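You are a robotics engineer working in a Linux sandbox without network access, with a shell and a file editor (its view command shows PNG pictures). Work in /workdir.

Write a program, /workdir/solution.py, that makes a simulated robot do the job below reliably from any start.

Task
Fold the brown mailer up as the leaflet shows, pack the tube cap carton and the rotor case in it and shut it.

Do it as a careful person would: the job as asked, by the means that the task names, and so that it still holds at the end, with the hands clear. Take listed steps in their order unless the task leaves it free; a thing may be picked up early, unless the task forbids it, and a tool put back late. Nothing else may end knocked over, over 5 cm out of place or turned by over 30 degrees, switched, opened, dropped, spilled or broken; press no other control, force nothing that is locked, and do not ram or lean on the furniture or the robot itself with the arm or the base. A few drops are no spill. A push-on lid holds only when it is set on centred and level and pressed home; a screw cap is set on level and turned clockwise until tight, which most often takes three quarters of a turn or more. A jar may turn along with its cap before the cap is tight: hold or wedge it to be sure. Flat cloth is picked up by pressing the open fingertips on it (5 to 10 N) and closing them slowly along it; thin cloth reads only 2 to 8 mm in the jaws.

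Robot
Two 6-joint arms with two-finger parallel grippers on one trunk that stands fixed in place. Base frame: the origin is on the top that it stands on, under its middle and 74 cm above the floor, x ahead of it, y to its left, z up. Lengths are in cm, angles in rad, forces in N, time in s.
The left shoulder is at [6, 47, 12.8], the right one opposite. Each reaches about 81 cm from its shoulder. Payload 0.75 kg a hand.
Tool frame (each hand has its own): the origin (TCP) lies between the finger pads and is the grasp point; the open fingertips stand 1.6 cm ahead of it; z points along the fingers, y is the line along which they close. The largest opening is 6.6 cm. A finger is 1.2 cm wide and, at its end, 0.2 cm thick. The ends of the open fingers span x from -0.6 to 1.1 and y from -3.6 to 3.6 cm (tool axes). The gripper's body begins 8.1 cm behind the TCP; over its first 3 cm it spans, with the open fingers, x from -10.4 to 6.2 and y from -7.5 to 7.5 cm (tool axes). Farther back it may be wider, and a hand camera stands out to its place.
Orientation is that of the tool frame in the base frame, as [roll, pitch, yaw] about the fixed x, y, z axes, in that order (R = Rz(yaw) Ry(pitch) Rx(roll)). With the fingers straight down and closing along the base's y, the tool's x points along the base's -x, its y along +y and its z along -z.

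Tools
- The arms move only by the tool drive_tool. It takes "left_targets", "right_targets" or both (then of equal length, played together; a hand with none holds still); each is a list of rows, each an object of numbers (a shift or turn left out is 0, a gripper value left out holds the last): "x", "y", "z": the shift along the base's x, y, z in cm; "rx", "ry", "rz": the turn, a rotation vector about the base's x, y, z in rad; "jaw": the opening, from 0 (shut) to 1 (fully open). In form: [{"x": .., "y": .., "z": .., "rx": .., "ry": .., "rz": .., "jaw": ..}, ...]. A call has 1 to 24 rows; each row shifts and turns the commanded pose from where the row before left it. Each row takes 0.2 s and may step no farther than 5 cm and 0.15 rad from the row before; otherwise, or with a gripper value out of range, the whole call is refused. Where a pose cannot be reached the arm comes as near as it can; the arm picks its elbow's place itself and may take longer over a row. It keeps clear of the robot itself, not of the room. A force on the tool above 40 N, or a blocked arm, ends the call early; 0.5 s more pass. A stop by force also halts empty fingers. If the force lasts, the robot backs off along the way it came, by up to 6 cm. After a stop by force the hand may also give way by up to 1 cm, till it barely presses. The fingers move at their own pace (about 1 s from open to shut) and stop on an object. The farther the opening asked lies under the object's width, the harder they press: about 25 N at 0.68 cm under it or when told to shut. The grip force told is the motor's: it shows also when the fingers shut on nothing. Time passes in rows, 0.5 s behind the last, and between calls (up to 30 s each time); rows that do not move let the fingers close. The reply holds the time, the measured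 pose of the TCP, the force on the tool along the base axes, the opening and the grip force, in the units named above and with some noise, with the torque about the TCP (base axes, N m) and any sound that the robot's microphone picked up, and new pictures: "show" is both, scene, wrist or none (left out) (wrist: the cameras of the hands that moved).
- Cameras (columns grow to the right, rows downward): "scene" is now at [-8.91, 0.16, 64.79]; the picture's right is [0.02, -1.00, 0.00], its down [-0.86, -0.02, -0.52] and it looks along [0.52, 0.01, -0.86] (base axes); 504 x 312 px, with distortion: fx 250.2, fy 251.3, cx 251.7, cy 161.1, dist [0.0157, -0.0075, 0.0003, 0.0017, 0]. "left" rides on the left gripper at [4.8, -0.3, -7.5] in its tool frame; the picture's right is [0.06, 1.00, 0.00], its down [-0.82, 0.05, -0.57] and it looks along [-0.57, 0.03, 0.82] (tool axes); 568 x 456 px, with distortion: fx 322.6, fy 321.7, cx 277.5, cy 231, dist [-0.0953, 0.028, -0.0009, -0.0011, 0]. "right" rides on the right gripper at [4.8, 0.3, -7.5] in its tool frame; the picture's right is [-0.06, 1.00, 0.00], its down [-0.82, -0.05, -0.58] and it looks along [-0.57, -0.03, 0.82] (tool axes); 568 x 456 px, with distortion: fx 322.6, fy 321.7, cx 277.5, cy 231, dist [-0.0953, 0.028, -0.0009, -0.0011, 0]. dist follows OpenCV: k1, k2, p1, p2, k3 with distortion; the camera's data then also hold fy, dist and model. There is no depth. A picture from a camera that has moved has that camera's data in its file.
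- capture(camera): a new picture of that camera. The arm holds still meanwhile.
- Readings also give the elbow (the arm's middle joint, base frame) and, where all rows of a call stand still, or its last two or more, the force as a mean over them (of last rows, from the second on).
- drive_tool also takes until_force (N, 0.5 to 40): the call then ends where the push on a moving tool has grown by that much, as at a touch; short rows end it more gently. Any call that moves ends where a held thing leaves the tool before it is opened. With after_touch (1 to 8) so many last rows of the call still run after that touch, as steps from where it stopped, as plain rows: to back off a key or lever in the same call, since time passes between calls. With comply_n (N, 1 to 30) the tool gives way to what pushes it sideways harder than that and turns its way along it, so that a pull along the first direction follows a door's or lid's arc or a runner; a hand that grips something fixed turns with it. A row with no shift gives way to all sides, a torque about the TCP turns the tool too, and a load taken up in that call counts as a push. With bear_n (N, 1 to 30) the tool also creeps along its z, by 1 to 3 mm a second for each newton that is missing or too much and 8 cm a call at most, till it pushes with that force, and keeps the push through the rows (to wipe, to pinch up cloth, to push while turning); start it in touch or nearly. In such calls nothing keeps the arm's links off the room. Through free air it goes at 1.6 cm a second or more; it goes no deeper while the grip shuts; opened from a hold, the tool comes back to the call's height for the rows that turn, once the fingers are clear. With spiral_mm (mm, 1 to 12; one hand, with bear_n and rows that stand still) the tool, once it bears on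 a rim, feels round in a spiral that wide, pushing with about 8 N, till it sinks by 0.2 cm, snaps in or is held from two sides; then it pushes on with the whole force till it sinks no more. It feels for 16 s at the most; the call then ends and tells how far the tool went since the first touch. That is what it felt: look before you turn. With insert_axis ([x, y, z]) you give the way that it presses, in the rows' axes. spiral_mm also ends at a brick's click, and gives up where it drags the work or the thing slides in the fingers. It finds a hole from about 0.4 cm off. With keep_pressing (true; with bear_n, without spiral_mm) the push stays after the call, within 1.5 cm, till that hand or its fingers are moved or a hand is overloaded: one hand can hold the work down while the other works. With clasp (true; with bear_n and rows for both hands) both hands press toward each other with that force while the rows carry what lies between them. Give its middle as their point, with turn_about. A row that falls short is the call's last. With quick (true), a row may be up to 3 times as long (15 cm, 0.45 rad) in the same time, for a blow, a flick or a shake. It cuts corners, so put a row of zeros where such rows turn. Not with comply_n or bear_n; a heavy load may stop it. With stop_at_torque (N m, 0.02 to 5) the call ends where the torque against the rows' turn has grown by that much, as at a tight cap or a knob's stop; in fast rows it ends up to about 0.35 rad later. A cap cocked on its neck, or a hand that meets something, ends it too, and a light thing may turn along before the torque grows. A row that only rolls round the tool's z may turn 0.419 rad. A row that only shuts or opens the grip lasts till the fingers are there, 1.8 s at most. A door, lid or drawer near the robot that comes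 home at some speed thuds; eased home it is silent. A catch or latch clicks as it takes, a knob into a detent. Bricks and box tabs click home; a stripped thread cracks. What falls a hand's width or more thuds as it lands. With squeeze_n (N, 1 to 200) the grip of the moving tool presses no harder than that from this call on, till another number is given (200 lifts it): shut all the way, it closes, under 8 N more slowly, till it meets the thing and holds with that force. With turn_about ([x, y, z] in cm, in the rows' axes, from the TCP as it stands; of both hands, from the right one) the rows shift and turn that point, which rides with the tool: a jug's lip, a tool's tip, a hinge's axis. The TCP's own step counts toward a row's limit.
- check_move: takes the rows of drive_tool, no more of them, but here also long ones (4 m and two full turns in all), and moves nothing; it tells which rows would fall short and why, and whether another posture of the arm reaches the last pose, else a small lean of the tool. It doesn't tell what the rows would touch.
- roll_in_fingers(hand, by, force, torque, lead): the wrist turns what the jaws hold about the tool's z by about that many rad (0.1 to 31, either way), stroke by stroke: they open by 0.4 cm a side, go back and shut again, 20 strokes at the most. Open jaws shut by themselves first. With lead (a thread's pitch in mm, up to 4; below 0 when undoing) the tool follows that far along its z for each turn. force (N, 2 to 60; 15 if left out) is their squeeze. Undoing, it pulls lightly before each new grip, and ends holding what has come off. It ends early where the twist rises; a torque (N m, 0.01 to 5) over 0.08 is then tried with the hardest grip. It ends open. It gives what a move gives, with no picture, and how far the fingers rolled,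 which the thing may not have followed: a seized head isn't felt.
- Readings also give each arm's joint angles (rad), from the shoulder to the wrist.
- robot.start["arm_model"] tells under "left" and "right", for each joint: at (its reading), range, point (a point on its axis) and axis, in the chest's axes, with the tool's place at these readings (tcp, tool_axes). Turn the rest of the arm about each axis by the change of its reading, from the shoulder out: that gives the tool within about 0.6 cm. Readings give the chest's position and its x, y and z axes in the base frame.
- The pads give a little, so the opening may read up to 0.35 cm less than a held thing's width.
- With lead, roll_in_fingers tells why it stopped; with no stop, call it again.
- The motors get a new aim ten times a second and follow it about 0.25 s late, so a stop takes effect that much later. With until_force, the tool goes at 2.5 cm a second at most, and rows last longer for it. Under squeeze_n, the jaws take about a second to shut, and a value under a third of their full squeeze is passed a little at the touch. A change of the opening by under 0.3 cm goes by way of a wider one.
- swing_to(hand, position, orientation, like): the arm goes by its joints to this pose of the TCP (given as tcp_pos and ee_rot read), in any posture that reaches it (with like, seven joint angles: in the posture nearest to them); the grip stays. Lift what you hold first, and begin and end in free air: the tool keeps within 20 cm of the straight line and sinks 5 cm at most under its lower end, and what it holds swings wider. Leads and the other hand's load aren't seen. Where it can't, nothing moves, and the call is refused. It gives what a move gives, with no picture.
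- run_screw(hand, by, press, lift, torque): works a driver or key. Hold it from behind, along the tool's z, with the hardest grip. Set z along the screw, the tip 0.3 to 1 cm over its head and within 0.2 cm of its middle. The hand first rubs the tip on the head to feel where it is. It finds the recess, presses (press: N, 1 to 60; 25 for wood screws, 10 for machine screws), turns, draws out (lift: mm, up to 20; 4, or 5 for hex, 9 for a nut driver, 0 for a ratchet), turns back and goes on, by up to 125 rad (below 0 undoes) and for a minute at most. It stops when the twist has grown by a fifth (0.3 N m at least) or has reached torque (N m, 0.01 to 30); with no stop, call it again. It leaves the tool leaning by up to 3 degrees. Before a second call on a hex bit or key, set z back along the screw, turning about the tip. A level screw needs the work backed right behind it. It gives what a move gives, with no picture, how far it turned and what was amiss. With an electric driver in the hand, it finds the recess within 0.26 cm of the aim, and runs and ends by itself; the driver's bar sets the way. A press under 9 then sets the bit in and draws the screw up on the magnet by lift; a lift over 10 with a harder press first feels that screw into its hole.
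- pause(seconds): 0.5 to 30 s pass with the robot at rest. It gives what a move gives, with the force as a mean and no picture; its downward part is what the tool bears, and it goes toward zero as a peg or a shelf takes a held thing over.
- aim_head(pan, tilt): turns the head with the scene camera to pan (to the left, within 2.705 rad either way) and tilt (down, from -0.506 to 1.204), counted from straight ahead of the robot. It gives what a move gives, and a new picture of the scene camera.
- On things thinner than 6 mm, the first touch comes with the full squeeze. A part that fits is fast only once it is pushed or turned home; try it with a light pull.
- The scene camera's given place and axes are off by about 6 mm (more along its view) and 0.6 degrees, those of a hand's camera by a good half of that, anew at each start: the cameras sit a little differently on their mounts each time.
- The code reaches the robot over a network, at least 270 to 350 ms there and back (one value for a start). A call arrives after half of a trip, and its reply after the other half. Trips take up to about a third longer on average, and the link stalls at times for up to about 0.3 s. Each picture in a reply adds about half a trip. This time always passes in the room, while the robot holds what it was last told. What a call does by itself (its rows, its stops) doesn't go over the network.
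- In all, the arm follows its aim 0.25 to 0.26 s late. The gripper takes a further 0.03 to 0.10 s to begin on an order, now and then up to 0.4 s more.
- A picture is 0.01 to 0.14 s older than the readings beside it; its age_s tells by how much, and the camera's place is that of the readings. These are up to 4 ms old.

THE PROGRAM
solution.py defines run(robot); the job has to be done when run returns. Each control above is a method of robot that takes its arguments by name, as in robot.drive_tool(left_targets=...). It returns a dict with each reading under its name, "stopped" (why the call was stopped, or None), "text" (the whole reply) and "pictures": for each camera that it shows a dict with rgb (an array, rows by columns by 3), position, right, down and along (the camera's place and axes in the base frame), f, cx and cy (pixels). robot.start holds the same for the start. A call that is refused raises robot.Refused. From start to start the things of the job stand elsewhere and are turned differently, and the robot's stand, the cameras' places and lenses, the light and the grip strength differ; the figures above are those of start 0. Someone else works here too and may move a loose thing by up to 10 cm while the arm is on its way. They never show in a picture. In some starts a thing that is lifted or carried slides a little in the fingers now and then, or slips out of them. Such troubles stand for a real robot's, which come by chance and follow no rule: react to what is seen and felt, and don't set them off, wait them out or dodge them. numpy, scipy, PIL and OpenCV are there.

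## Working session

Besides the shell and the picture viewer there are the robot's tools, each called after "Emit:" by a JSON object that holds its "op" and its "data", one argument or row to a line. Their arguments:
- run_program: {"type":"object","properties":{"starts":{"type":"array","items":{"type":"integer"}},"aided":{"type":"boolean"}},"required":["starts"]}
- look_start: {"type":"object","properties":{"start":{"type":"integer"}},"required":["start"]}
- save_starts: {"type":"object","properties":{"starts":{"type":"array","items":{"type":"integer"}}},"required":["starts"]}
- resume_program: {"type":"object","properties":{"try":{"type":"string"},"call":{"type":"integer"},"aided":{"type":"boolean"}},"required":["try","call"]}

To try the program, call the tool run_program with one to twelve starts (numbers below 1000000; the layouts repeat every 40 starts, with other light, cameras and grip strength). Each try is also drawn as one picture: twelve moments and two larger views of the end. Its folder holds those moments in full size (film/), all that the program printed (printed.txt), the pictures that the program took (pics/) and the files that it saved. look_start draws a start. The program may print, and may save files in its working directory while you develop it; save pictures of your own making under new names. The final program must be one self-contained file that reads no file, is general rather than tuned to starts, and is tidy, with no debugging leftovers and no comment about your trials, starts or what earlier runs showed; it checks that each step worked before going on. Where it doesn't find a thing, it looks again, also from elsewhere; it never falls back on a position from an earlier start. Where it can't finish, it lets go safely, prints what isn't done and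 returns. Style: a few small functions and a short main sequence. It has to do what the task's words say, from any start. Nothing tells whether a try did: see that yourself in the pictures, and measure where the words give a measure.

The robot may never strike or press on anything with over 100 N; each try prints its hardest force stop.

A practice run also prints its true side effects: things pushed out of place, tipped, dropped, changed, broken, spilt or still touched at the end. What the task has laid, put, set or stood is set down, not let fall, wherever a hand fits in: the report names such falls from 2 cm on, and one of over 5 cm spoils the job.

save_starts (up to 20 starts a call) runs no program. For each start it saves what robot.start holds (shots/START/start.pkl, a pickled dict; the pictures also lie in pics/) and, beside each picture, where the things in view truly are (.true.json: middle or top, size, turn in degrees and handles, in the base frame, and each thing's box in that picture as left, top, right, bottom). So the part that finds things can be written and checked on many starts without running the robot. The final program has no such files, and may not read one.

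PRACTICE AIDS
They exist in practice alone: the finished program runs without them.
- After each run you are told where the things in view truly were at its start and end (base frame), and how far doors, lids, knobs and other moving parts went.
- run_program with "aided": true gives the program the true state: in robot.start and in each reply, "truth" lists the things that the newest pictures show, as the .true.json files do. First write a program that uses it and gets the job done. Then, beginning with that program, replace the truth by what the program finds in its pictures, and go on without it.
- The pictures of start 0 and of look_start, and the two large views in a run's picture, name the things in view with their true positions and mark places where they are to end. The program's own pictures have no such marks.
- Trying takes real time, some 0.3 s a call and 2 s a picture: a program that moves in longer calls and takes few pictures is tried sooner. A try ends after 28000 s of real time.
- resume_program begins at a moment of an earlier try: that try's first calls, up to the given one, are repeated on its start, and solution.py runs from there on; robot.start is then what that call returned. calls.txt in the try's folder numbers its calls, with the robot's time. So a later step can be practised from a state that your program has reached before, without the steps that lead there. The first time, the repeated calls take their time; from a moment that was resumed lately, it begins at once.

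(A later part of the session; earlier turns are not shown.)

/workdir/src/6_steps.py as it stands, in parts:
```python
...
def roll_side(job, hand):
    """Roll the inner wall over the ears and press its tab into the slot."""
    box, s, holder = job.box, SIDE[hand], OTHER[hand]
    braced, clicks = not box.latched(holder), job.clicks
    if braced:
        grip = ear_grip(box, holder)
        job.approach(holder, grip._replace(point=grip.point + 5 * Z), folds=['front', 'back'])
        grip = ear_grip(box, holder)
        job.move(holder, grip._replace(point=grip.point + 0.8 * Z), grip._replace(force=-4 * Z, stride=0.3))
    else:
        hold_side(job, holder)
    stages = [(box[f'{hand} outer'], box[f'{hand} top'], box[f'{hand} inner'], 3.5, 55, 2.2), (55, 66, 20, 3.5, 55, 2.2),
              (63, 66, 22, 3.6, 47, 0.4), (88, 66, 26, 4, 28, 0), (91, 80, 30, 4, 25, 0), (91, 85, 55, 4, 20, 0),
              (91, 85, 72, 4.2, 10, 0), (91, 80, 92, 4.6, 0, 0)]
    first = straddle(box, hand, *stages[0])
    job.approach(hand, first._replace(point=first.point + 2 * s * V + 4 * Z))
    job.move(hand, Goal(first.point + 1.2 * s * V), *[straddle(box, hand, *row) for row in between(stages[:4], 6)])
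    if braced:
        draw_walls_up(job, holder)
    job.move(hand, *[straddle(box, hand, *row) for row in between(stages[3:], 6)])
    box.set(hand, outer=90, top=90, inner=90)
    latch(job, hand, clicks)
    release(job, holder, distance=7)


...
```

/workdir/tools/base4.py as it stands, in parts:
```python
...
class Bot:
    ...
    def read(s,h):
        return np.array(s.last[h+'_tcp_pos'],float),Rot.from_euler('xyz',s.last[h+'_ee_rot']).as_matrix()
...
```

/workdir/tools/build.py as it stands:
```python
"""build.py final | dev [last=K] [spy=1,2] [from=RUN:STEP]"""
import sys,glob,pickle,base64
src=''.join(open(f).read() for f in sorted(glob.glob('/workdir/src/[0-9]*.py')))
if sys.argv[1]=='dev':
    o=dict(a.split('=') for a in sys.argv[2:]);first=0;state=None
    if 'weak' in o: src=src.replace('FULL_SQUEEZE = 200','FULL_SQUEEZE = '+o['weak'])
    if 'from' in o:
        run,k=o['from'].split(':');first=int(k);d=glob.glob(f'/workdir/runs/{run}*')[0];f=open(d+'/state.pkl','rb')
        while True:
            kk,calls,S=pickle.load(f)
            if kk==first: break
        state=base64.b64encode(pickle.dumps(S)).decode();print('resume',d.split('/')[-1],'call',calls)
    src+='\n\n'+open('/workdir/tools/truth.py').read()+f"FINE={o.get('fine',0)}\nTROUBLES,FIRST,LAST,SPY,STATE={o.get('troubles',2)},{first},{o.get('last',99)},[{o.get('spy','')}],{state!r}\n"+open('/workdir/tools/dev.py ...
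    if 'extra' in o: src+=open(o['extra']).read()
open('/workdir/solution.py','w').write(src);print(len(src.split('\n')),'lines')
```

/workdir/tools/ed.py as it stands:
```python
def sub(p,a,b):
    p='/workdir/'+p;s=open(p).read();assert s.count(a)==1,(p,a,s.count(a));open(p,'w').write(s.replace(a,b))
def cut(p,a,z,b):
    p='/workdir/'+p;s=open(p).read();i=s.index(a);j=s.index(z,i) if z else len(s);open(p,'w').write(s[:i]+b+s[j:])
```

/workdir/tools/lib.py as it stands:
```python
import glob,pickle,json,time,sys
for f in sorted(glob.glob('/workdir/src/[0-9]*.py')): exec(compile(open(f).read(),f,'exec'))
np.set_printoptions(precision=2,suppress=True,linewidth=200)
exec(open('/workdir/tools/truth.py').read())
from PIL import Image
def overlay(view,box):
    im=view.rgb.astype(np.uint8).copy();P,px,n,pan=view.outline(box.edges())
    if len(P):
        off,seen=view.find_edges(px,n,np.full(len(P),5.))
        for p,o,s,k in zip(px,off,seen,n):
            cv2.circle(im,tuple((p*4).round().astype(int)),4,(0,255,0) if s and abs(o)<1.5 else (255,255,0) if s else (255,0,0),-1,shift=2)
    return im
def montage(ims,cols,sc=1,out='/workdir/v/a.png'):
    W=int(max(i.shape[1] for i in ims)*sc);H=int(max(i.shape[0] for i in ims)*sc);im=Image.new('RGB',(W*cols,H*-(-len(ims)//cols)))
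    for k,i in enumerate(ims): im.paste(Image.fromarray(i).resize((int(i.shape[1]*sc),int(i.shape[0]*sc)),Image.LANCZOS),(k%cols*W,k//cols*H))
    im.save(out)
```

```bash
cd /workdir && cat src/1_model.py src/2_sight.py
```

```text
"""Folds the brown mailer as its leaflet shows, packs the carton and the case in it and shuts it.

Lengths are in cm and forces in N. Fold and lean angles are in degrees, joint angles in rad.
Moves are given in the mailer's frame: u towards its front wall, v to the left, z up.
"""
import re
from typing import NamedTuple

import cv2
import numpy as np
from numpy.linalg import norm
from scipy.ndimage import uniform_filter1d
from scipy.spatial.transform import Rotation

U, V, Z = np.eye(3)
SIDE = {'left': 1, 'right': -1}
OTHER = {'left': 'right', 'right': 'left'}


class Trouble(Exception):
    """A step cannot go on as it was planned."""


# ---------------------------------------------------------------- geometry

def cos(degrees):
    return np.cos(np.radians(degrees))


def sin(degrees):
    return np.sin(np.radians(degrees))


def tan(degrees):
    return np.tan(np.radians(degrees))


def unit(vector):
    return np.asarray(vector, float) / norm(vector)


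def spin(vector):
    """The rotation matrix of a rotation vector."""
    return cv2.Rodrigues(np.asarray(vector, float))[0]


def turn(axis, degrees):
    return spin(axis * np.radians(degrees))


def rotvec(rotation):
    return Rotation.from_matrix(rotation).as_rotvec()


def wrap(degrees):
    return (degrees + 180) % 360 - 180


def bearing(vectors):
    return np.degrees(np.arctan2(vectors[..., 1], vectors[..., 0]))


def grid(*axes):
    """All combinations of these values, as rows."""
    return np.stack(np.meshgrid(*axes, indexing='ij'), -1).reshape(-1, len(axes))


def tool(fingers, jaws):
    """Tool axes with z along `fingers` and y as near to `jaws` as that allows."""
    z = unit(fingers)
    x = unit(np.cross(jaws, z))
    return np.column_stack([x, np.cross(z, x), z])


def lean(forward, leftward, jaws):
    """Tool axes of a hand that points down and leans so many degrees along u and v."""
    return tool([-tan(forward), -tan(leftward), -1], jaws)


class Hinge:
    """A crease through `point`, whose panel lies along `outward` while it is flat."""

    def __init__(self, point, outward):
        self.point, self.outward = np.array(point, float), outward
        self.axis = np.cross(outward, Z)

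    def along(self, angle):
        return self.outward * cos(angle) + Z * sin(angle)

    def normal(self, angle):
        return self.along(angle + 90)

    def at(self, angle, radius, above=0.):
        return self.point + radius * self.along(angle) + above * self.normal(angle)

    def hand(self, angle, flip=1, slant=0):
        """Tool axes with the fingers in the panel's plane, pointing at the crease."""
        return tool(-self.along(angle) - tan(slant) * self.axis, flip * self.normal(angle))


# ---------------------------------------------------------------- the arms

LIMITS = np.array([[-3.05, 3.05], [-1.81, 1.22], [0.035, 3.1], [-3.05, 3.05], [-1.83, 2.19], [-3.05, 3.05]])
FLANGE = np.array([[0., 0, 1], [0, 1, 0], [-1, 0, 0]])
WRIST_TO_TCP = 19.97
TIP = np.array([0, 0, 1.6])
COLUMNS = np.array([[0, 0], [6, 47], [6, -47]])  # the camera's post and the arms' feet
STIFFNESS = np.array([215, 265, 227, 30, 37, 30]) * 100.       # N cm per rad
STICTION = np.array([1.67, 3.45, 7.8, 2.49, 3.11, 2.71]) / 1000  # rad


def shoulder(hand):
    return np.array([6, 47 * SIDE[hand], 12.8])


def chain(hand, q):
    """The tool's place and axes, and a point on each joint's axis and that axis."""
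    k, root = -SIDE[hand], shoulder(hand)
    column = spin(Z * k * q[0])
    upper = column @ spin(V * q[1])
    fore = upper @ spin(V * (q[2] - np.pi / 2))
    rolled = fore @ spin(U * k * q[3])
    bent = rolled @ spin(V * q[4])
    elbow = root + upper @ [6, 0, 30]
    wrist = elbow + 30 * fore[:, 0]
    points = np.array([root, root, elbow, wrist, wrist, wrist])
    axes = np.array([k * Z, column[:, 1], column[:, 1], k * fore[:, 0], rolled[:, 1], k * bent[:, 0]])
    return wrist + WRIST_TO_TCP * bent[:, 0], bent @ spin(U * k * q[5]) @ FLANGE, points, axes


def forward(hand, q):
    return chain(hand, q)[:2]


def jacobian(hand, q, tip):
    place, rotation, points, axes = chain(hand, q)
    return np.vstack([np.cross(axes, place + rotation @ tip - points).T, axes.T])


def inverse(hand, place, rotation, wrist):
    """Joint angles for a tool pose, the wrist bent down (1) or up (-1); None out of reach."""
    k, upper = -SIDE[hand], np.hypot(6, 30)
    x, y, z = place - WRIST_TO_TCP * rotation[:, 2] - shoulder(hand)
    reach = norm([x, y, z])
    if not 7 < reach < upper + 29.7:
        return None
    rise, swivel = np.arctan2(z, np.hypot(x, y)), np.arctan2(y, x)
    q2 = np.pi / 2 - rise - np.arccos((upper ** 2 + reach ** 2 - 900) / (2 * upper * reach)) - np.arctan2(6, 30)
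    pitch = np.arccos((900 + reach ** 2 - upper ** 2) / (60 * reach)) - rise
    m = (spin(Z * swivel) @ spin(V * pitch)).T @ rotation @ FLANGE.T
    q = np.array([k * swivel, q2, np.pi / 2 + pitch - q2, k * np.arctan2(wrist * m[1, 0], -wrist * m[2, 0]),
                  wrist * np.arccos(np.clip(m[0, 0], -1, 1)), k * np.arctan2(wrist * m[0, 1], wrist * m[0, 2])])
    return q if np.all((LIMITS[:, 0] <= q) & (q <= LIMITS[:, 1])) else None


def lead(hand, q, way):
    """How far the soft joints must be aimed beyond q for their sag and their friction."""
    _, rotation, points, axes = chain(hand, q)

    def moment(point):
        return -np.cross(axes, point - points)[:, 2] / 100

    wrist = points[3]
    load = (6.63 * moment(points[2]) * [1, 1, 0, 0, 0, 0] + 12 * moment(wrist) * [1, 1, 1, 0, 0, 0]
            + moment(wrist + 91 * rotation[:, 2] - 7.85 * rotation[:, 0]) - moment(wrist))
    return (way * abs(load) * [0, 1.45, 0, 0, 0, 0] - load * [0, 2.66, 2.44, 7.56, 2.52, 0]) / 1000 + way * STICTION


def read_pose(reply, hand):
    return np.array(reply[f'{hand}_tcp_pos'], float), Rotation.from_euler('xyz', reply[f'{hand}_ee_rot']).as_matrix()


def read_joints(reply, hand):
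    """The joint readings, made finer by the reading of the tool's pose."""
    q = np.delete(np.array(reply[f'{hand}_joint angles'], float), 2)
    place, rotation = read_pose(reply, hand)
    near, turned = forward(hand, q)
    scale = np.repeat([1, 20], 3)
    slope = jacobian(hand, q, np.zeros(3)) * scale[:, None]
    miss = np.r_[place - near, rotvec(rotation @ turned.T)] * scale
    return q + np.linalg.solve(slope.T @ slope + np.eye(6), slope.T @ miss)


# ---------------------------------------------------------------- the mailer

HALF_CARD = 0.15


def blank():
    """Each panel of the flat blank: its parent, its crease and its outline."""
    def mirrored(*half):
        return np.vstack([half, np.array(half)[::-1] * [1, -1]])

    def crease(outward, distance):
        return Hinge(outward * distance + HALF_CARD * Z, outward)

    panels = {'base': (None, None, mirrored((5.16, 8.33), (-5.16, 8.33))),
              'front': ('base', crease(U, 5.16), mirrored((5.16, 8), (11, 8), (11, 1.05))),
              'back': ('base', crease(-U, 5.16), mirrored((-5.16, 8), (-11.02, 8))),
              'lid': ('back', crease(-U, 11.02), mirrored((-11.02, 7.35), (-20.98, 7.35))),
              'flap': ('lid', crease(-U, 20.98), mirrored((-20.98, 6.8), (-24.6, 6.78), (-25.8, 6.2), (-26.3, 5)))}
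    ear = np.array([(5.35, 8), (10.8, 8), (10.65, 10.2), (9.2, 12.7), (5.7, 12.7), (5.35, 12.35)])
    wing = [(-11.3, 7.2), (-11.9, 9), (-12.9, 10.3), (-14.2, 11.3), (-15.7, 12.1), (-18.6, 12.1), (-20.4, 7.2)]
    inner = [(4.85, 14.92), (4.55, 20.5), (0.9, 20.5), (0.9, 20.7), (-0.9, 20.7), (-0.9, 20.5), (-4.55, 20.5),
             (-4.85, 14.92)]
    for side, s in SIDE.items():
        for name, parent, distance, outline in (
                ('front ear', 'front', 8, ear),
                ('back ear', 'back', 8, ear * [-1, 1]),
                ('wing', 'lid', 7.2, wing),
                ('outer', 'base', 8.33, [(5.25, 8.33), (5.25, 14.23), (-5.25, 14.23), (-5.25, 8.33)]),
                ('top', f'{side} outer', 14.23, [(4.85, 14.23), (4.85, 14.92), (-4.85, 14.92), (-4.85, 14.23)]),
                ('inner', f'{side} top', 14.92, inner)):
            panels[f'{side} {name}'] = parent, crease(s * V, distance), np.array(outline) * [1, s]
    return panels


def edge_points(outline):
    """Points along an outline, with the edge's direction at each (zero at the corners)."""
    points, directions = [], []
    for start, end in zip(outline, np.roll(outline, -1, 0)):
        length = norm(end - start)
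        for step in np.r_[0, np.arange(0.4, length - 0.3, 0.7)]:
            points.append([*(start + (end - start) * step / length), HALF_CARD])
            directions.append([*((end - start) / length * (step > 0)), 0])
    return np.array(points), np.array(directions)


PANELS = blank()
FOLDS = list(PANELS)[1:]
EDGES = {name: edge_points(outline) for name, (_, _, outline) in PANELS.items()}


def lineage(name):
    """The folds that move a panel."""
    return [] if name == 'base' else lineage(PANELS[name][0]) + [name]


def named(side='', **angles):
    return {f'{side} {name}'.strip().replace('_', ' '): angle for name, angle in angles.items()}


class Mailer:
    """Where the mailer is believed to lie and how far each crease is folded."""

    def __init__(self):
        self.state = dict.fromkeys(['x', 'y', 'heading'] + FOLDS, 0.)

    def __getitem__(self, name):
        return self.state[name]

    def set(self, side='', **angles):
        self.state.update(named(side, **angles))

    def latched(self, side):
        """A side wall stays upright by itself only once its tab is in the slot."""
        return self[f'{side} outer'] > 80

    @property
    def centre(self):
        return np.array([self['x'], self['y'], 0])

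    @property
    def axes(self):
        return turn(Z, self['heading'])

    def to_base(self, point):
        return self.centre + np.asarray(point, float) @ self.axes.T

    def from_base(self, point):
        return (np.asarray(point, float) - self.centre) @ self.axes

    def place(self, name, changes=()):
        """The rotation and the shift that take a panel from the flat blank to where it stands."""
        angles = {**self.state, **dict(changes)}
        rotation, shift = np.eye(3), np.zeros(3)
        for fold in lineage(name):
            hinge = PANELS[fold][1]
            bend = turn(hinge.axis, angles[fold])
            rotation, shift = rotation @ bend, shift + rotation @ (hinge.point - bend @ hinge.point)
        return rotation, shift

    def on(self, name, u, v, above=0., changes=()):
        """Where the point (u, v) of the flat blank is, `above` its middle layer on the inner side."""
        rotation, shift = self.place(name, changes)
        return rotation @ [u, v, HALF_CARD + above] + shift

    def edges(self):
        """For each panel in the base frame: its edge points, their directions and its normal."""
        found, centre, axes = [], self.centre, self.axes
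        for name, (points, directions) in EDGES.items():
            rotation, shift = self.place(name)
            rotation = axes @ rotation
            found.append((points @ rotation.T + axes @ shift + centre, directions @ rotation.T, rotation[:, 2]))
        return found

    def twists(self):
        """The motion (turn, shift of the origin) that one unit of each entry of the state causes."""
        lines = [(Z, self.centre)]
        for name in FOLDS:
            rotation, shift = self.place(name)
            hinge = PANELS[name][1]
            lines.append((self.axes @ rotation @ hinge.axis, self.to_base(rotation @ hinge.point + shift)))
        turns = np.radians([np.r_[axis, np.cross(point, axis)] for axis, point in lines])
        return np.vstack([np.r_[0, 0, 0, U], np.r_[0, 0, 0, V], turns])


# ---------------------------------------------------------------- seeing

# What each camera's given pose may be off by: joint offsets, then shift and turn on its mount.
WRIST_DOUBT = np.r_[np.radians([1, 1, 1, 2.5, 2.5, 2.5]), [0.3] * 3, np.radians([0.4] * 3)]
CAMERA_DOUBT = np.r_[WRIST_DOUBT, WRIST_DOUBT, [0.7] * 3, np.radians([0.7] * 3)]
CAMERA_SLOTS = {'left': slice(0, 12), 'right': slice(12, 24), 'scene': slice(24, 30)}
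PICTURE_DOUBT = np.r_[[0.04] * 3, np.radians([0.1] * 3)]
CARD_TINT = np.array([0.22, 0.37])  # the least log(red / green) and log(red / blue) of card, beyond the table's
MOVED_BY = np.array([[True] * 3 + [fold in lineage(name) for fold in FOLDS] for name in PANELS])


def sample(image, pixels):
    """The image's values at these pixels, zero outside it."""
    flat = pixels.reshape(-1, pixels.shape[-2], 2).astype(np.float32)
    return cv2.remap(image, flat, None, cv2.INTER_LINEAR).reshape(pixels.shape[:-1] + image.shape[2:])


class View:
    """One picture, told apart into card, bright background and the dark robot."""

    def __init__(self, camera, reply, errors, table):
        self.camera, self.lens = camera, reply['pictures'][camera]
        self.rgb = self.lens['rgb'].astype(np.float32)
        origin = np.array(self.lens['position'], float)
        axes = Rotation.from_matrix(np.column_stack([self.lens[k] for k in ('right', 'down', 'along')])).as_matrix()
        self.mount = origin, axes
        if camera in SIDE:
            self.q = read_joints(reply, camera)
            place, rotation = read_pose(reply, camera)
            self.mount = (origin - place) @ rotation, rotation.T @ axes
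        self.correct(errors)
        smooth = cv2.GaussianBlur(self.rgb, (0, 0), 0.8) + 6
        self.tint = np.log(smooth[..., :1] / smooth[..., 1:])
        self.light = smooth[..., 1] / np.percentile(smooth[::4, ::4, 1], 90)
        if camera not in table:
            table[camera] = self.table_tint()
        self.classify(table[camera])

    def classify(self, reference):
        """Take the tints from this reference on, and tell the card from the background by them."""
        self.tint = self.tint - reference
        redder, warmer = np.moveaxis(self.tint, -1, 0)
        self.card = np.float32((warmer > np.interp(self.light, [0.6, 0.78], [0.21, 0.28]))
                               & (redder > np.interp(warmer, [0.25, 0.4], [0.09, 0.03])))
        self.clear = (1 - self.card) * (self.light > np.select([warmer < -0.07, redder < 0.03], [0.55, 0.27], 0.42))

    def table_tint(self):
        """The colour of the table, which is the greenest of the bright things at its level."""
        pixels = self.project(grid(np.arange(-5, 30), np.arange(-40, 40), [0]))
        tints = sample(self.tint, pixels)[self.shows(pixels) & (sample(self.light, pixels) > 0.6)]
        return np.median(tints[tints[:, 0] < np.percentile(tints[:, 0], 10) + 0.06], axis=0)

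    def card_tints(self, edges):
        """The tints that show where the mailer is believed to be, and could be its own."""
        return self.tint[(self.silhouette(edges) > 0) & (self.light > 0.45) & np.all(self.tint > CARD_TINT / 2, axis=2)]

    def correct(self, errors):
        """Put the camera where these errors say it is, and note how each of them moves it."""
        error = errors[CAMERA_SLOTS[self.camera]]
        origin, axes = self.mount
        twists = []
        if self.camera in SIDE:
            place, rotation, points, joints = chain(self.camera, self.q + error[:6])
            origin, axes = place + rotation @ origin, rotation @ axes
            twists = [np.hstack([joints, np.cross(points, joints)])]
        self.origin, self.axes = origin + axes @ error[-6:-3], axes @ spin(error[-3:])
        self.twists = np.vstack(twists + [np.hstack([0 * axes, axes.T]),
                                          np.hstack([axes.T, np.cross(self.origin, axes.T)])])

    def project(self, points):
        """The pixels of points in the base frame; far outside the picture for those behind the lens."""
        seen = (points - self.origin) @ self.axes
        x, y = (np.clip(seen[..., i] / np.maximum(seen[..., 2], 1), -3, 3) for i in (0, 1))
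        k1, k2, p1, p2, _ = self.lens['dist']
        r2 = x * x + y * y
        gain = 1 + k1 * np.minimum(r2, 2) + k2 * np.minimum(r2, 2) ** 2
        column = self.lens['f'] * (x * gain + 2 * p1 * x * y + p2 * (r2 + 2 * x * x)) + self.lens['cx']
        row = self.lens['fy'] * (y * gain + 2 * p2 * x * y + p1 * (r2 + 2 * y * y)) + self.lens['cy']
        return np.where(seen[..., 2:] > 1, np.stack([column, row], -1), -1e5)

    def shows(self, pixels, margin=2):
        return np.all((pixels > margin) & (pixels < np.array(self.rgb.shape[1::-1]) - 1 - margin), axis=-1)

    def silhouette(self, edges):
        mask = np.zeros(self.card.shape, np.uint8)
        slabs = [np.vstack([points + HALF_CARD * normal, points - HALF_CARD * normal]) for points, _, normal in edges]
        for pixels in np.split(self.project(np.vstack(slabs)), np.cumsum([len(slab) for slab in slabs])[:-1]):
            pixels = pixels[pixels[:, 0] > -1e4]
            if len(pixels) > 2:
                cv2.fillConvexPoly(mask, cv2.convexHull((pixels * 8).astype(np.int32)), 1, shift=3)
        return mask

    def cover(self, edges):
        """How many square cm of card, and of background, show where the mailer is believed to be."""
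        mask = self.silhouette(edges)
        scale = (norm(20 * U - self.origin) / self.lens['f']) ** 2
        return np.array([cv2.mean(kind, mask)[0] for kind in (self.card, self.clear)]) * cv2.countNonZero(mask) * scale

    def outline(self, edges):
        """The edge points that stand against the background: place, pixel, outward direction and panel."""
        points, directions = (np.vstack([edge[i] for edge in edges] * 2) for i in (0, 1))
        panels = np.concatenate([[i] * len(edge[0]) for i, edge in enumerate(edges)] * 2)
        normals = np.array([edge[2] for edge in edges])[panels] * HALF_CARD
        pixels = self.project(points)
        along = self.project(points + 0.1 * directions) - pixels
        length = norm(along, axis=1, keepdims=True)
        outward = along[:, ::-1] * [1, -1] / (length + 1e-9) * np.repeat([1, -1], len(points) // 2)[:, None]
        points = points + normals * np.sign(np.sum((self.project(points + normals) - pixels) * outward, 1))[:, None]
        pixels = self.project(points)
        beyond = sample(self.silhouette(edges), pixels[:, None] + np.array([[2.5], [4], [7]]) * outward[:, None])
        free = ~beyond.any(1) & (length[:, 0] > 0.12) & self.shows(pixels, 8)
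        return points[free], pixels[free], outward[free], panels[free]

    def find_edges(self, pixels, outward, reach):
        """How far outward from each pixel the card truly ends, and whether it was seen to."""
        steps = np.arange(-int(reach.max()) - 8, int(reach.max()) + 9.)
        lines = pixels[:, None] + steps[:, None] * outward[:, None]
        aside = 1.5 * outward[:, None, ::-1] * [1, -1]
        colour = sum(sample(self.rgb, lines + k * aside) for k in (-1, 0, 1)) / 3
        contrast = norm(np.gradient(colour, axis=1), axis=2)
        inside = np.roll(uniform_filter1d(sample(self.card, lines), 5, axis=1), 3, 1)
        outside = np.roll(uniform_filter1d(sample(self.clear, lines), 5, axis=1), -4, 1)
        peak = (contrast >= np.roll(contrast, 1, 1)) & (contrast > np.roll(contrast, -1, 1))
        near = abs(steps) <= reach[:, None]
        score = contrast * (peak & near & (inside > 0.35) & (outside > 0.85)) / (1 + (steps / reach[:, None]) ** 2)
        rows, best = np.arange(len(pixels)), np.clip(score.argmax(1), 1, len(steps) - 2)
        before, top, after = (contrast[rows, best + k] for k in (-1, 0, 1))
        return steps[best] + 0.5 * (before - after) / (before - 2 * top + after - 1e-6), score.max(1) > 3

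    def misfit(self, edges):
        """By how many pixels the outline mostly misses the card's edge."""
        _, pixels, outward, _ = self.outline(edges)
        if len(pixels) < 8:
            return np.inf
        offset, seen = self.find_edges(pixels, outward, np.full(len(pixels), 25.))
        return np.median(abs(offset[seen])) if seen.sum() > 5 else np.inf


class Sight:
    """A Kalman filter for the cameras' errors and the mailer's state, fed with the mailer's outline."""

    def __init__(self, box):
        self.box, self.table = box, {}
        self.slots = {name: len(CAMERA_DOUBT) + i for i, name in enumerate(box.state)}
        self.errors = self.covariance = None

    def views(self, reply):
        """The reply's pictures, with the scene camera's last."""
        return [View(camera, reply, self.errors, self.table) for camera in sorted(reply['pictures'])]

    def doubt(self, names, amount):
        for name in names:
            self.covariance[self.slots[name], self.slots[name]] += amount ** 2

    def doubt_place(self, amount):
        self.doubt('xy', amount)
        self.doubt(['heading'], 4 * amount)

    def evidence(self, view, narrowing):
        """The normal equations that one picture gives for the whole state."""
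        points, pixels, outward, panels = view.outline(self.box.edges())
        if len(points) < 8:
            return 0 * self.covariance, 0 * self.covariance[0]
        slope = np.stack([np.sum((view.project(points + 0.01 * axis) - pixels) * outward, 1) for axis in (U, V, Z)], 1)
        wrench = 100 * np.hstack([np.cross(points, slope), slope])
        rows = np.zeros((len(points), len(self.covariance)))
        rows[:, CAMERA_SLOTS[view.camera]] = -wrench @ view.twists.T
        rows[:, len(self.errors):] = wrench @ self.box.twists().T * MOVED_BY[panels]
        noise = np.hypot(0.7, 0.05 * norm(wrench[:, 3:], axis=1))
        spread = np.sqrt(np.sum(rows @ self.covariance * rows, 1))
        reach = np.minimum(3 * spread, 60) * narrowing + 3 * noise
        offset, seen = view.find_edges(pixels, outward, reach)
        weight = seen / (noise ** 2 + (reach - 3 * noise) ** 2 / 9) / (1 + (offset / (0.4 * reach)) ** 2)
        shake = wrench @ view.twists[-6:].T * PICTURE_DOUBT
        weighted = weight[:, None] * shake
        left = rows.T * weight - rows.T @ weighted @ np.linalg.solve(np.eye(6) + shake.T @ weighted, weighted.T)
        return left @ rows, left @ offset

    def fit(self, views):
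        """Bring the estimate into line with the mailer's outline in these pictures."""
        prior = now = np.r_[self.errors, list(self.box.state.values())]
        for narrowing in (1, 0.7, 0.45, 0.25, 0.12, 0.05, 0, 0):
            for view in views:
                view.correct(self.errors)
            information, pull = map(sum, zip(*[self.evidence(view, narrowing) for view in views]))
            gain = np.eye(len(now)) + self.covariance @ information
            now = now + np.linalg.solve(gain, self.covariance @ pull + prior - now)
            self.errors = now[:len(self.errors)]
            self.box.state.update(zip(self.box.state, now[len(self.errors):]))
        self.covariance = np.linalg.solve(gain, self.covariance)

    def agreement(self, views):
        """The share of card among what shows where the mailer is believed to be."""
        card, clear = sum(view.cover(self.box.edges()) for view in views)
        return (card + 40) / (card + clear + 40)

    def scan(self, views, name, values, caution=0):
        """Give one entry of the state that of these values which covers the most card."""
        believed, scores = self.box[name], {}
        for value in [believed, *values]:
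            self.box.state[name] = value
            edges = self.box.edges()
            card, clear = sum(view.cover(edges) for view in views)
            scores[value] = card - clear - caution * (clear + 0.3 * min(abs(value - believed), 30))
        self.box.state[name] = max(scores, key=scores.get)
        return max(scores.values())

    def settle(self, views, strides=(2, 1, 0.5)):
        """Shift and turn the estimate till it covers the card."""
        for stride in strides:
            for name, size in (('x', stride), ('y', stride), ('heading', 4 * stride)):
                score = self.scan(views, name, self.box[name] + size * np.array([-1, 1]))
        return score

    def locate(self, views, headings=range(-180, 180, 12)):
        """Search the whole table for a place where the mailer covers more card than it does now."""
        box, scene = self.box, views[-1]
        pixels = scene.project(grid(np.arange(-20, 61), np.arange(-30, 31), [0]).reshape(81, 61, 3))
        seen = sample(scene.card - scene.clear, pixels)
        found, guesses = [(self.settle(views) + 10, box['x'], box['y'], box['heading'])], []
        for heading in headings:
            box.set(x=20, y=0, heading=heading)
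            shape = sample(scene.silhouette(box.edges()), pixels).astype(np.float32)
            match = cv2.filter2D(seen, -1, shape, borderType=cv2.BORDER_CONSTANT)[24:57, 10:51]
            x, y = np.unravel_index(match.argmax(), match.shape)
            guesses.append((match.max(), x + 4., y - 20., heading))
        for _, x, y, heading in sorted(guesses)[-4:]:
            box.set(x=x, y=y, heading=heading)
            found.append((self.settle(views), box['x'], box['y'], box['heading']))
        box.set(**dict(zip(('x', 'y', 'heading'), max(found)[1:])))
        self.doubt_place(1.5)

    def calibrate(self, shots):
        """Learn the cameras' errors from several sets of views of the flat blank; tell whether they agree."""
        self.table, self.errors = {}, np.zeros(len(CAMERA_DOUBT))
        self.covariance = np.diag(np.r_[CAMERA_DOUBT, np.zeros(len(self.box.state))] ** 2)
        shots = list(shots)
        wrists, scene = [view for shot in shots for view in shot[:-1]], shots[-1][-1]
        self.locate([scene])
        self.fit([scene])
        for views in zip(*shots):  # a sunlit table looks warmer than it is, which card in the shade gives away
            tints = np.vstack([CARD_TINT, *(view.card_tints(self.box.edges()) for view in views)])
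            excess = np.minimum(np.percentile(tints, 15, axis=0) - CARD_TINT, 0)
            self.table[views[0].camera] += excess
            for view in views:
                view.classify(excess)
        self.fit(wrists)
        misfits = [view.misfit(self.box.edges()) for view in wrists]
        return np.median(misfits) < 2 and sorted(misfits)[-2] < 5

    def refit(self, views, folds, amount):
        """Fit the mailer alone, with a doubt of `amount` cm in its place and most of all in these folds."""
        self.covariance = 0 * self.covariance
        self.doubt_place(amount)
        self.doubt(['front', 'back', 'lid', 'flap', 'left wing', 'right wing'], 3 * amount)
        self.doubt(folds, 12 * amount)
        self.fit(views)

    def follow(self, views, folds):
        """Measure the mailer after a step that may have moved it, and left these folds at any angle."""
        box, believed, lost, found = self.box, dict(self.box.state), self.agreement(views) < 0.88, {}
        for share in (1, 0.5) if lost and folds else (1,):
            box.state.update(believed, **{name: share * believed[name] for name in folds})
            if lost:
                self.locate(views, believed['heading'] + np.arange(-60, 61, 12))
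            for _ in range(2):
                for name in folds:
                    self.scan(views, name, np.arange(-48, 130, 6), caution=1)
                score = self.settle(views)
            found[score + 50 * share] = dict(box.state)
        box.state.update(found[max(found)])
        self.refit(views, folds, 0.5)
        for side in SIDE:
            if self.box.latched(side):
                self.box.set(side, outer=90, top=90, inner=90, front_ear=90, back_ear=90)

    def glance(self, views, folds):
        if self.agreement(views) < 0.62:
            raise Trouble('the mailer is not where it was')
        self.refit(views, folds, 0.25)
```

```bash
cd /workdir && python3 - <<'EOF'
exec(open('tools/ed.py').read())
p='src/6_steps.py'
s=open(p).read()
old="""    stages = [(box[f'{hand} outer'], box[f'{hand} top'], box[f'{hand} inner'], 3.5, 55, 2.2), (55, 66, 20, 3.5, 55, 2.2),
              (63, 66, 22, 3.6, 47, 0.4), (88, 66, 26, 4, 28, 0), (91, 80, 30, 4, 25, 0), (91, 85, 55, 4, 20, 0),
              (91, 85, 72, 4.2, 10, 0), (91, 80, 92, 4.6, 0, 0)]
"""
new="""    stages = [(box[f'{hand} outer'], box[f'{hand} top'], box[f'{hand} inner'], 3.5, 55, 2.2),
              (55, 66, 20, 3.5, 55, 2.2), (63, 66, 22, 3.6, 47, 0.4), (88, 66, 26, 4, 28, 0), (91, 80, 30, 4, 25, 0),
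              (91, 85, 55, 4, 20, 0), (91, 85, 72, 4.2, 10, 0), (91, 80, 92, 4.6, 0, 0)]
"""
assert old in s
open(p,'w').write(s.replace(old,new))
EOF
awk 'length>120' src/*.py; timeout 500 python3 tools/dry.py 0,15,37 -q 2>&1 | tail -12; python3 tools/build.py final; wc -l solution.py; python3 -c "import solution"; grep -n "open(\|truth\|imwrite\|pickle" solution.py
```

```text
542  carry:133<raise_side:124 r {B:front: 0.3, B:back: 0.8, B:lid: 0.7, B:Rwin: 0.9, B:Rinn: 0.8}
SWING sinks 0.0 off 16.3467165911674
661  fold_wing:236 l {B:Lwin: 1.0}
681  pinch:116<pinch_front:149<hold_front:153 l {B:Lwin: 0.7}
682  pinch:117<pinch_front:149<hold_front:153 l {B:Lwin: 0.7}
684  carry:133<hold_front:154<fold_wing:228 l {B:Lwin: 0.7}
692  carry:133<fold_wing:231 l {B:Lwin: 0.7}
SWING sinks 0.0 off 16.346716590500485
709  fold_wing:236 r {B:Rwin: 1.0}
716  release:22<fold_wing:239 l {B:Lwin: 0.7}
719  release:22<fold_wing:240 l {B:Lwin: 0.7}
The mailer is folded, packed and shut.
1495 lines
1494 solution.py
```

```bash
cd /workdir && cat src/3_items.py src/4_moves.py src/5_skills.py
```

```text
# ---------------------------------------------------------------- the items

SIZES = {'carton': np.array([8.0, 4.8, 1.8]), 'case': np.array([7.2, 4.4, 1.8])}


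def item_layers(view, name):
    """A picture's tint, where it could show the item, and where it shows the case's blue or the carton's green."""
    redder, warmer = np.moveaxis(view.tint, -1, 0)
    blue = np.clip((redder - warmer) / 0.1 - 1.5, 0, 1)
    if name == 'case':
        return np.float32(np.dstack([blue / 10, blue, blue]))
    face = (1 - blue) * (1 - view.card) * (view.light > 0.2)
    return np.float32(np.dstack([redder, face, face * np.clip(-redder / 0.08 - 1.2, 0, 1)]))


def item_scores(view, name, layers, poses, gap):
    """For each pose (x, y, z of the foot, heading): how clearly its four edges show, and the colour along one."""
    half, height = SIZES[name][:2] / 2, SIZES[name][2]
    outward = np.array([1, 1j, -1, -1j])[:, None]
    rim = outward * (np.tile(half, 2)[:, None] + 1j * np.tile(half[::-1], 2)[:, None] * np.linspace(-0.8, 0.8, 7))
    x, y, foot, heading = poses.T[:, :, None, None]
    turned = np.exp(1j * np.radians(heading))
    rim, outward = x + 1j * y + rim * turned, outward * turned
    top = np.broadcast_to(foot + height, rim.shape)
    outline = np.where(((complex(*view.origin[:2]) - rim) / outward).real < 0, top, foot)
    lines = (rim - gap * outward, outline), (rim + gap * outward, outline), (rim - outward / 2, top)
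    inside, outside, border = (sample(layers, view.project(np.stack([xy.real, xy.imag, z], -1))) for xy, z in lines)
    edges = np.clip(abs(inside - outside)[..., 0] / 0.05 - 0.3, 0, 1) * inside[..., 1]
    return edges.mean(axis=(1, 2)) * np.clip(2.5 * border[:, 1::2, :, 2].mean(2).max(1), 0.1, 1)


def spot_item(view, name, near=None):
    """The item's score and pose in a picture, anywhere on the table or close to the pose `near`."""
    layers = item_layers(view, name)
    if near is None:
        poses = grid(np.arange(-6., 40), np.arange(-54., 55), [0], [0])
        poses = poses[(norm(poses[:, None, :2] - COLUMNS, axis=2).min(1) > 8)
                      & (norm(poses[:, :2] - view.origin[:2], axis=1) < 1.5 * view.origin[2])]
        ring = np.array([turn(Z, angle) @ (1.8 * (U + Z)) for angle in range(0, 360, 45)])
        hits = sample(layers, view.project(poses[:, :3] + ring[:, None]))[..., 2].sum(0)
        trials = [poses[np.argsort(hits)[-500:]] + [0, 0, 0, heading] for heading in range(0, 180, 15)]
        near = np.vstack(trials)[np.argmax([item_scores(view, name, layers, part, 0.7) for part in trials])]
    steps = np.arange(-3, 4)
    for stride in (0.7, 0.4, 0.2, 0.08):
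        poses = near + grid(steps, steps, [0], 12 * steps) * stride
        near = poses[item_scores(view, name, layers, poses, 0.05 + stride).argmax()]
    return item_scores(view, name, layers, near[None], 0.5)[0], near


# ---------------------------------------------------------------- moving

OPEN = 6.6
FULL_SQUEEZE = 200
ROWS_PER_CALL = 24
ARM_ALOFT, FOREARM_UP = np.array([0.6, -0.41, 1.75]), np.array([0, -0.15, -0.3, 0, 0, 0])


class Goal(NamedTuple):
    """A pose of the fingertips, with the opening and the push to have there; None keeps what is."""
    point: np.ndarray = None
    axes: np.ndarray = None
    jaw: float = None
    force: np.ndarray = 0 * Z
    stride: float = 2.


class Arm:
    """What one arm was last told, in its true joint angles."""

    def __init__(self, hand, reply):
        self.hand, self.offsets, self.tip, self.jaw = hand, np.zeros(6), TIP, OPEN
        self.halt(reply)

    def measured(self, reply):
        return read_joints(reply, self.hand) + self.offsets

    def halt(self, reply):
        """Take note of a stop, which leaves the commanded pose only roughly known."""
        self.q, self.way, self.force, self.unsure = self.measured(reply), np.zeros(6), 0 * Z, True
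        self.command = forward(self.hand, self.q - self.offsets + lead(self.hand, self.q, self.way))

    def row(self, q, force, jaw):
        """The row that brings the soft joints to q, with this push at the fingertips."""
        self.way = np.clip(self.way + (q - self.q) / 0.002, -1, 1)
        self.q, self.force, self.jaw = q, force, jaw
        push = force @ jacobian(self.hand, q, self.tip)[:3] / STIFFNESS
        place, rotation = forward(self.hand, q - self.offsets + lead(self.hand, q, self.way) + push)
        shift, twist = place - self.command[0], rotvec(rotation @ self.command[1].T)
        share = 1 / max(1, norm(shift) / 4.95, norm(twist) / 0.149)
        self.command = self.command[0] + share * shift, spin(share * twist) @ self.command[1]
        values = np.r_[share * shift, share * twist, np.clip(jaw / OPEN, 0, 1)]
        return dict(zip(('x', 'y', 'z', 'rx', 'ry', 'rz', 'jaw'), values.tolist()))


class Job:
    """The robot, what is known about the mailer and the items, and moves in the mailer's frame."""

    def __init__(self, robot):
        self.robot, self.reply, self.box = robot, robot.start, Mailer()
        self.sight = Sight(self.box)
        self.arms = {hand: Arm(hand, self.reply) for hand in SIDE}
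        self.packed, self.clicks = {}, 0

    def call(self, control, **arguments):
        try:
            self.reply = getattr(self.robot, control)(**arguments)
        except self.robot.Refused as refusal:
            raise Trouble(f'{control} was refused: {refusal}') from None
        self.clicks += 'click' in self.reply['text']

    def width(self, hand):
        return self.reply[f'{hand}_grip_width']

    def pose(self, hand, measured=False):
        """The fingertips' place and axes as last told, or as measured."""
        arm = self.arms[hand]
        place, rotation = forward(hand, arm.measured(self.reply) if measured else arm.q)
        return self.box.from_base(place + rotation @ arm.tip), self.box.axes.T @ rotation

    def lag(self, hand):
        return self.pose(hand, measured=True)[0] - self.pose(hand)[0]

    def fixed(self, point, axes, jaw=OPEN):
        """The goal for a pose that is given in the base frame."""
        return Goal(self.box.from_base(point), self.box.axes.T @ axes, jaw)

    def joints(self, hand, point, axes, wrist):
        rotation = self.box.axes @ axes
        q = inverse(hand, self.box.to_base(point) - rotation @ self.arms[hand].tip, rotation, wrist)
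        if q is None:
            raise Trouble(f'the {hand} hand cannot reach')
        return q

    def plan(self, hand, goals):
        """The joint angles, push and opening for each row of straight moves through these goals."""
        arm, plan = self.arms[hand], []
        last = Goal(*self.pose(hand), arm.jaw, arm.force @ self.box.axes)
        for goal in goals:
            goal = Goal(*(old if new is None else new for old, new in zip(last, goal)))
            shift, twist, push = goal.point - last.point, rotvec(goal.axes @ last.axes.T), goal.force - last.force
            count = 1 + int(max(norm(shift) / goal.stride, norm(twist) / 0.11, norm(push) / 5))
            for k in np.arange(1, count + 1) / count:
                q = self.joints(hand, last.point + k * shift, spin(k * twist) @ last.axes, np.sign(arm.q[4]))
                plan.append((q, self.box.axes @ (last.force + k * push), last.jaw + k * (goal.jaw - last.jaw)))
            last = goal
        if abs(np.diff([arm.q] + [q for q, _, _ in plan], axis=0)).max() > 0.8:
            raise Trouble(f'the {hand} wrist cannot follow')
        return plan

    def route(self, hand, goal, tip=TIP, wrist=1):
        """A plan that goes by the joints through free air. Where the arm needs a swing, it comes from above."""
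        arm, plan = self.arms[hand], []
        arm.tip = tip
        stations = [self.joints(hand, goal.point, goal.axes, wrist)]
        if arm.unsure or wrist * arm.q[4] < 0:
            stations.insert(0, stations[0] + FOREARM_UP)
            self.swing(hand, np.r_[ARM_ALOFT, stations[0][3:]])
        for start, end in zip([arm.q] + stations, stations):
            poses = [forward(hand, q) for q in np.linspace(start, end, 21)]
            count = 1 + int(20 * max(max(norm(b[0] - a[0]) / 4, norm(rotvec(b[1] @ a[1].T)) / 0.13)
                                     for a, b in zip(poses, poses[1:])))
            plan += [(q, 0 * Z, goal.jaw) for q in np.linspace(start, end, count + 1)[1:]]
        return plan

    def swing(self, hand, q):
        arm = self.arms[hand]
        place, rotation = forward(hand, q - arm.offsets)
        self.call('swing_to', hand=hand, position=place.tolist(), like=np.insert(q, 2, 0).tolist(),
                  orientation=Rotation.from_matrix(rotation).as_euler('xyz').tolist())
        if self.reply['stopped']:
            self.halt()
            raise Trouble(self.reply['stopped'])
        arm.way, arm.q, arm.command, arm.unsure = np.sign(q - arm.q), q, (place, rotation), False

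    def halt(self):
        for arm in self.arms.values():
            arm.halt(self.reply)

    def play(self, plans, wait=1, show='none', stops=3, **options):
        """Run these hands' plans together. Go on after a harmless stop; raise Trouble after any other."""
        count = max(map(len, plans.values())) + wait
        plans = {hand: plan + plan[-1:] * (count - len(plan)) for hand, plan in plans.items()}
        for first in range(0, count, ROWS_PER_CALL):
            end = first + ROWS_PER_CALL
            rows = {f'{hand}_targets': [self.arms[hand].row(*state) for state in plan[first:end]]
                    for hand, plan in plans.items()}
            self.call('drive_tool', **rows, **options, show=show if end >= count else 'none')
            stopped, cut = self.reply['stopped'], re.search(r'row (\d+).*', self.reply['text'])
            if stopped or cut:
                reached = first + (int(cut[1]) - 1 if cut else 0)
                rest = {hand: plans[hand][reached:] if hand in plans else [(arm.q, arm.force, arm.jaw)]
                        for hand, arm in self.arms.items()}
                self.halt()
                if not stopped:  # a row that only falls short leaves the pushes on
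                    for hand, arm in self.arms.items():
                        arm.row(arm.q, rest[hand][0][1], arm.jaw)
                if not stops or (stopped and 'left the tool' not in stopped):
                    raise Trouble(stopped or cut[0])
                return self.play(rest, 1, show, stops - 1, **options)

    def move(self, hand, *goals, **options):
        self.play({hand: self.plan(hand, goals)}, **options)

    def to_post(self, hand, x, y, z, forward_lean, outward_lean, roll):
        """The route to a pose for looking, which is given for the left hand and mirrored for the right."""
        s = SIDE[hand]
        axes = lean(forward_lean, s * outward_lean, s * U) @ turn(Z, s * roll)
        return self.route(hand, self.fixed([x, s * y, z], axes))

    def look_from(self, *pose):
        self.play({hand: self.to_post(hand, *pose) for hand in SIDE}, 2, 'both')
        return self.sight.views(self.reply)

    def survey(self, folds=()):
        """Take the hands out of the way, and measure where the mailer is and how far these folds stand."""
        self.sight.follow(self.look_from(*LOOKOUT), folds)

    def approach(self, hand, goal, tip=TIP, wrist=1, folds=()):
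        """Travel to a goal near the mailer and measure the mailer once more from there."""
        self.play({hand: self.route(hand, goal, tip, wrist)}, 2, 'wrist')
        self.sight.glance(self.sight.views(self.reply), folds)

    def grip(self, hand, least=0.1, most=0.7, force=0 * Z, squeeze=FULL_SQUEEZE):
        """Shut the jaws, and make sure by their width that they hold the right thing."""
        self.move(hand, Goal(jaw=0, force=force), wait=1, squeeze_n=squeeze)
        if not least < self.width(hand) < most:
            raise Trouble(f'the {hand} hand missed its grip')


# ---------------------------------------------------------------- handling the card

CARD_FRICTION = 0.7
ARM_STIFFNESS = 3.5  # N per cm, sideways


def hold(job, hand, spot, axes, jaw, force=12):
    """Press the mailer down with the fingertips."""
    spot = np.array(spot, float)
    job.approach(hand, Goal(spot + 7 * Z, axes, jaw), TIP - 0.6 * np.sign(axes[2, 0]) * U)
    job.move(hand, Goal(spot + 1.2 * Z), Goal(spot, force=-4 * Z, stride=0.4), Goal(force=-force * Z))
    if abs(job.lag(hand)[2]) > 0.55:
        raise Trouble(f'the {hand} hand did not come down on the card')


def release(job, hand, jaw=None, distance=5, then=5 * Z):
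    """Let go where the hand has got to, and draw it back along its fingers."""
    point, axes = job.pose(hand, measured=True)
    back = point - distance * axes[:, 2]
    job.move(hand, Goal(point, axes), Goal(jaw=jaw), Goal(back), Goal(back + then, stride=3), wait=0,
             squeeze_n=FULL_SQUEEZE)


def drag(job, hands, x, heading=0):
    """Slide the mailer to the robot's centre line with the hands that hold it."""
    box, there = job.box, Mailer()
    there.set(x=x, heading=heading)
    points, axes = zip(*map(job.pose, hands))
    forces = np.array([job.arms[hand].force for hand in hands])

    def slide(target, pulls):
        start, plans = np.array([box['x'], box['y'], box['heading']]), {hand: [] for hand in hands}
        for place in np.linspace(start, target, 3 + int(norm((target - start) * [1, 1, 0.25])))[1:]:
            box.set(**dict(zip(('x', 'y', 'heading'), place)))
            for hand, *pose, force in zip(hands, points, axes, forces + pulls):
                arm = job.arms[hand]
                plans[hand].append((job.joints(hand, *pose, np.sign(arm.q[4])), force, arm.jaw))
        job.play(plans)
        return np.array([box.axes @ job.lag(hand) for hand in hands]) * [1, 1, 0]

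    target, ways = np.array([x, 0, heading]), there.to_base(points) - box.to_base(points)
    pulls = CARD_FRICTION * (-forces[:, 2:]).clip(0) * ways / norm(ways, axis=1, keepdims=True).clip(1)
    lags = slide(target, pulls)
    if abs(lags).max() > 0.6:
        lags = slide(target, pulls - ARM_STIFFNESS * lags)
    slide(target + lags.mean(0), 0)


def crease(job, hand, edge, outward, length, flip, fold, squeeze=9.5):
    """Start a fold: one fingertip holds the card down while the other one lifts its edge."""
    jaw, press = min(OPEN, length + 0.9), -1.48 * squeeze * Z
    spot = edge - (jaw - 0.66) * outward + 0.3 * Z

    def tilted(angle):
        return turn(np.cross(outward, Z), angle) @ tool(-Z, -flip * outward)

    # Touching down with each fingertip in turn tells the tilt at which the outer one is as low as it can be.
    job.approach(hand, Goal(spot + 5 * Z, tilted(-5.5), jaw), TIP + flip * jaw / 2 * V)
    job.move(hand, Goal(spot + Z), Goal(spot, force=-5 * Z, stride=0.4), wait=2)
    point, axes = job.pose(hand, measured=True)
    job.move(hand, Goal(axes=tilted(1), force=-8 * Z), wait=2)
    step = point[2] - flip * jaw * axes[2, 1] - job.pose(hand, measured=True)[0][2]
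    level = np.degrees(step / jaw) - 0.2
    # The width of the grip tells how far from the crease the inner fingertip stands.
    for tries_left in (3, 2, 1, 0):
        job.move(hand, Goal(spot, tilted(level), force=press), wait=0)
        job.grip(hand, length - 0.9, jaw + 0.2, press, squeeze)
        miss = job.width(hand) - length + 0.02
        if abs(miss) < 0.13 or not tries_left:
            break
        above, spot = spot + 0.5 * Z, spot + 0.7 * miss * outward
        job.move(hand, Goal(jaw=jaw, force=-8 * Z), Goal(above), Goal(spot + 0.5 * Z))
    job.arms[hand].tip = TIP + flip * job.width(hand) / 2 * V
    spot = job.pose(hand)[0] + job.lag(hand) * [1, 1, 0]
    # The edge is likeliest to slip off the finger while the crease first gives, so that part goes slowly.
    angles = np.r_[0.6, 1.5, 3:11:2.5, 12:26, 27:fold + 1:4]
    job.move(hand, *[Goal(spot, tilted(level + angle), force=press) for angle in angles])
    job.move(hand, Goal(jaw=min(OPEN, job.width(hand) + 0.5), force=0.7 * press), Goal(spot + 0.3 * Z),
             Goal(spot + 2 * Z - 1.5 * tilted(fold)[:, 2]), Goal(spot + 8 * Z, tilted(20)),
             wait=0, squeeze_n=FULL_SQUEEZE)


def scoop(job, hand, panel, hinge, length, angle, flip, slant=0, wrist=1):
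    """Get one finger under a barely raised panel, with the hand at `angle`, and pinch it up to that angle."""
    axes = hinge.hand(angle, flip, slant)

    def entry(back):
        under_edge = hinge.at(job.box[panel], length, -HALF_CARD) - 0.45 * hinge.normal(angle)
        depth = min(2.3, (under_edge[2] - 0.15 - 0.2 * cos(angle)) / sin(angle) - 0.6 * abs(sin(slant)))
        jaw = depth * tan(angle - job.box[panel]) + 1.5
        point = under_edge - depth * hinge.along(angle) + jaw / 2 * hinge.normal(angle)
        return Goal(point - back * axes[:, 2], axes, jaw), depth / cos(angle - job.box[panel])

    def squeezed(fold):
        gap = depth * sin(angle - fold)
        point = hinge.at(fold, length - depth) - gap / 2 * hinge.normal(angle)
        return Goal(point, jaw=gap + 0.3, force=-2 * Z * (fold > job.box[panel]), stride=1)

    job.approach(hand, entry(4)[0], wrist=wrist, folds=[panel])
    inside, depth = entry(0)
    job.move(hand, entry(3)[0], inside._replace(stride=1))
    job.move(hand, *map(squeezed, np.linspace(job.box[panel], angle, 6)), wait=0)
    job.box.state[panel] = angle
    job.grip(hand, force=-2 * Z)


def pinch(job, hand, panel, spot, fingers, flip, jaw=3.2, distance=7, wrist=1):
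    """Take a raised panel between the jaws; `spot` and `fingers` are given on the flat blank."""
    def at(back):
        axes = job.box.place(panel)[0] @ tool(fingers, flip * Z)
        return Goal(job.box.on(panel, *spot) - back * axes[:, 2], axes, jaw)

    job.approach(hand, at(distance), wrist=wrist, folds=lineage(panel))
    job.move(hand, at(distance - 1), at(0), wait=0)
    job.grip(hand)


def carry(job, hand, panel, stages, forces=0 * Z):
    """Move the hand that grips a panel so that its innermost folds pass through these stages."""
    box, stages = job.box, np.reshape(stages, (len(stages), -1))
    folds = lineage(panel)[-stages.shape[1]:]
    (point, axes), (rotation, shift) = job.pose(hand), box.place(panel)
    point, axes = (point - shift) @ rotation, rotation.T @ axes
    last, goals = np.r_[[box[fold] for fold in folds], job.arms[hand].force @ box.axes], []
    for stage in np.hstack([stages, np.broadcast_to(forces, (len(stages), 3))]):
        for between in np.linspace(last, stage, 2 + int(abs(stage - last)[:-3].max() / 6.2))[1:]:
            box.state.update(zip(folds, between))
            rotation, shift = box.place(panel)
            goals.append(Goal(rotation @ point + shift, rotation @ axes, force=between[-3:]))
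        last = stage
    job.move(hand, *goals)
    if job.width(hand) < 0.1:
        raise Trouble(f'the {panel} slipped out of the {hand} hand')


def hold_side(job, hand):
    """Hold the mailer by this hand's side: on the flat wall, or on top of the finished one."""
    s = SIDE[hand]
    if job.box.latched(hand):
        hold(job, hand, [0, 7.9 * s, 6.2], lean(0, 35 * s, s * U), 6)
    else:
        hold(job, hand, [0, 11.5 * s, 0.3], lean(0, 30 * s, s * U), OPEN)


def pinch_front(job, hand):
    s = SIDE[hand]
    pinch(job, hand, 'front', (9, 2.8 * s), [-cos(35), -s * sin(35), 0], -s, jaw=3)


def hold_front(job, hand):
    pinch_front(job, hand)
    carry(job, hand, 'front', [91], -8 * Z)
```

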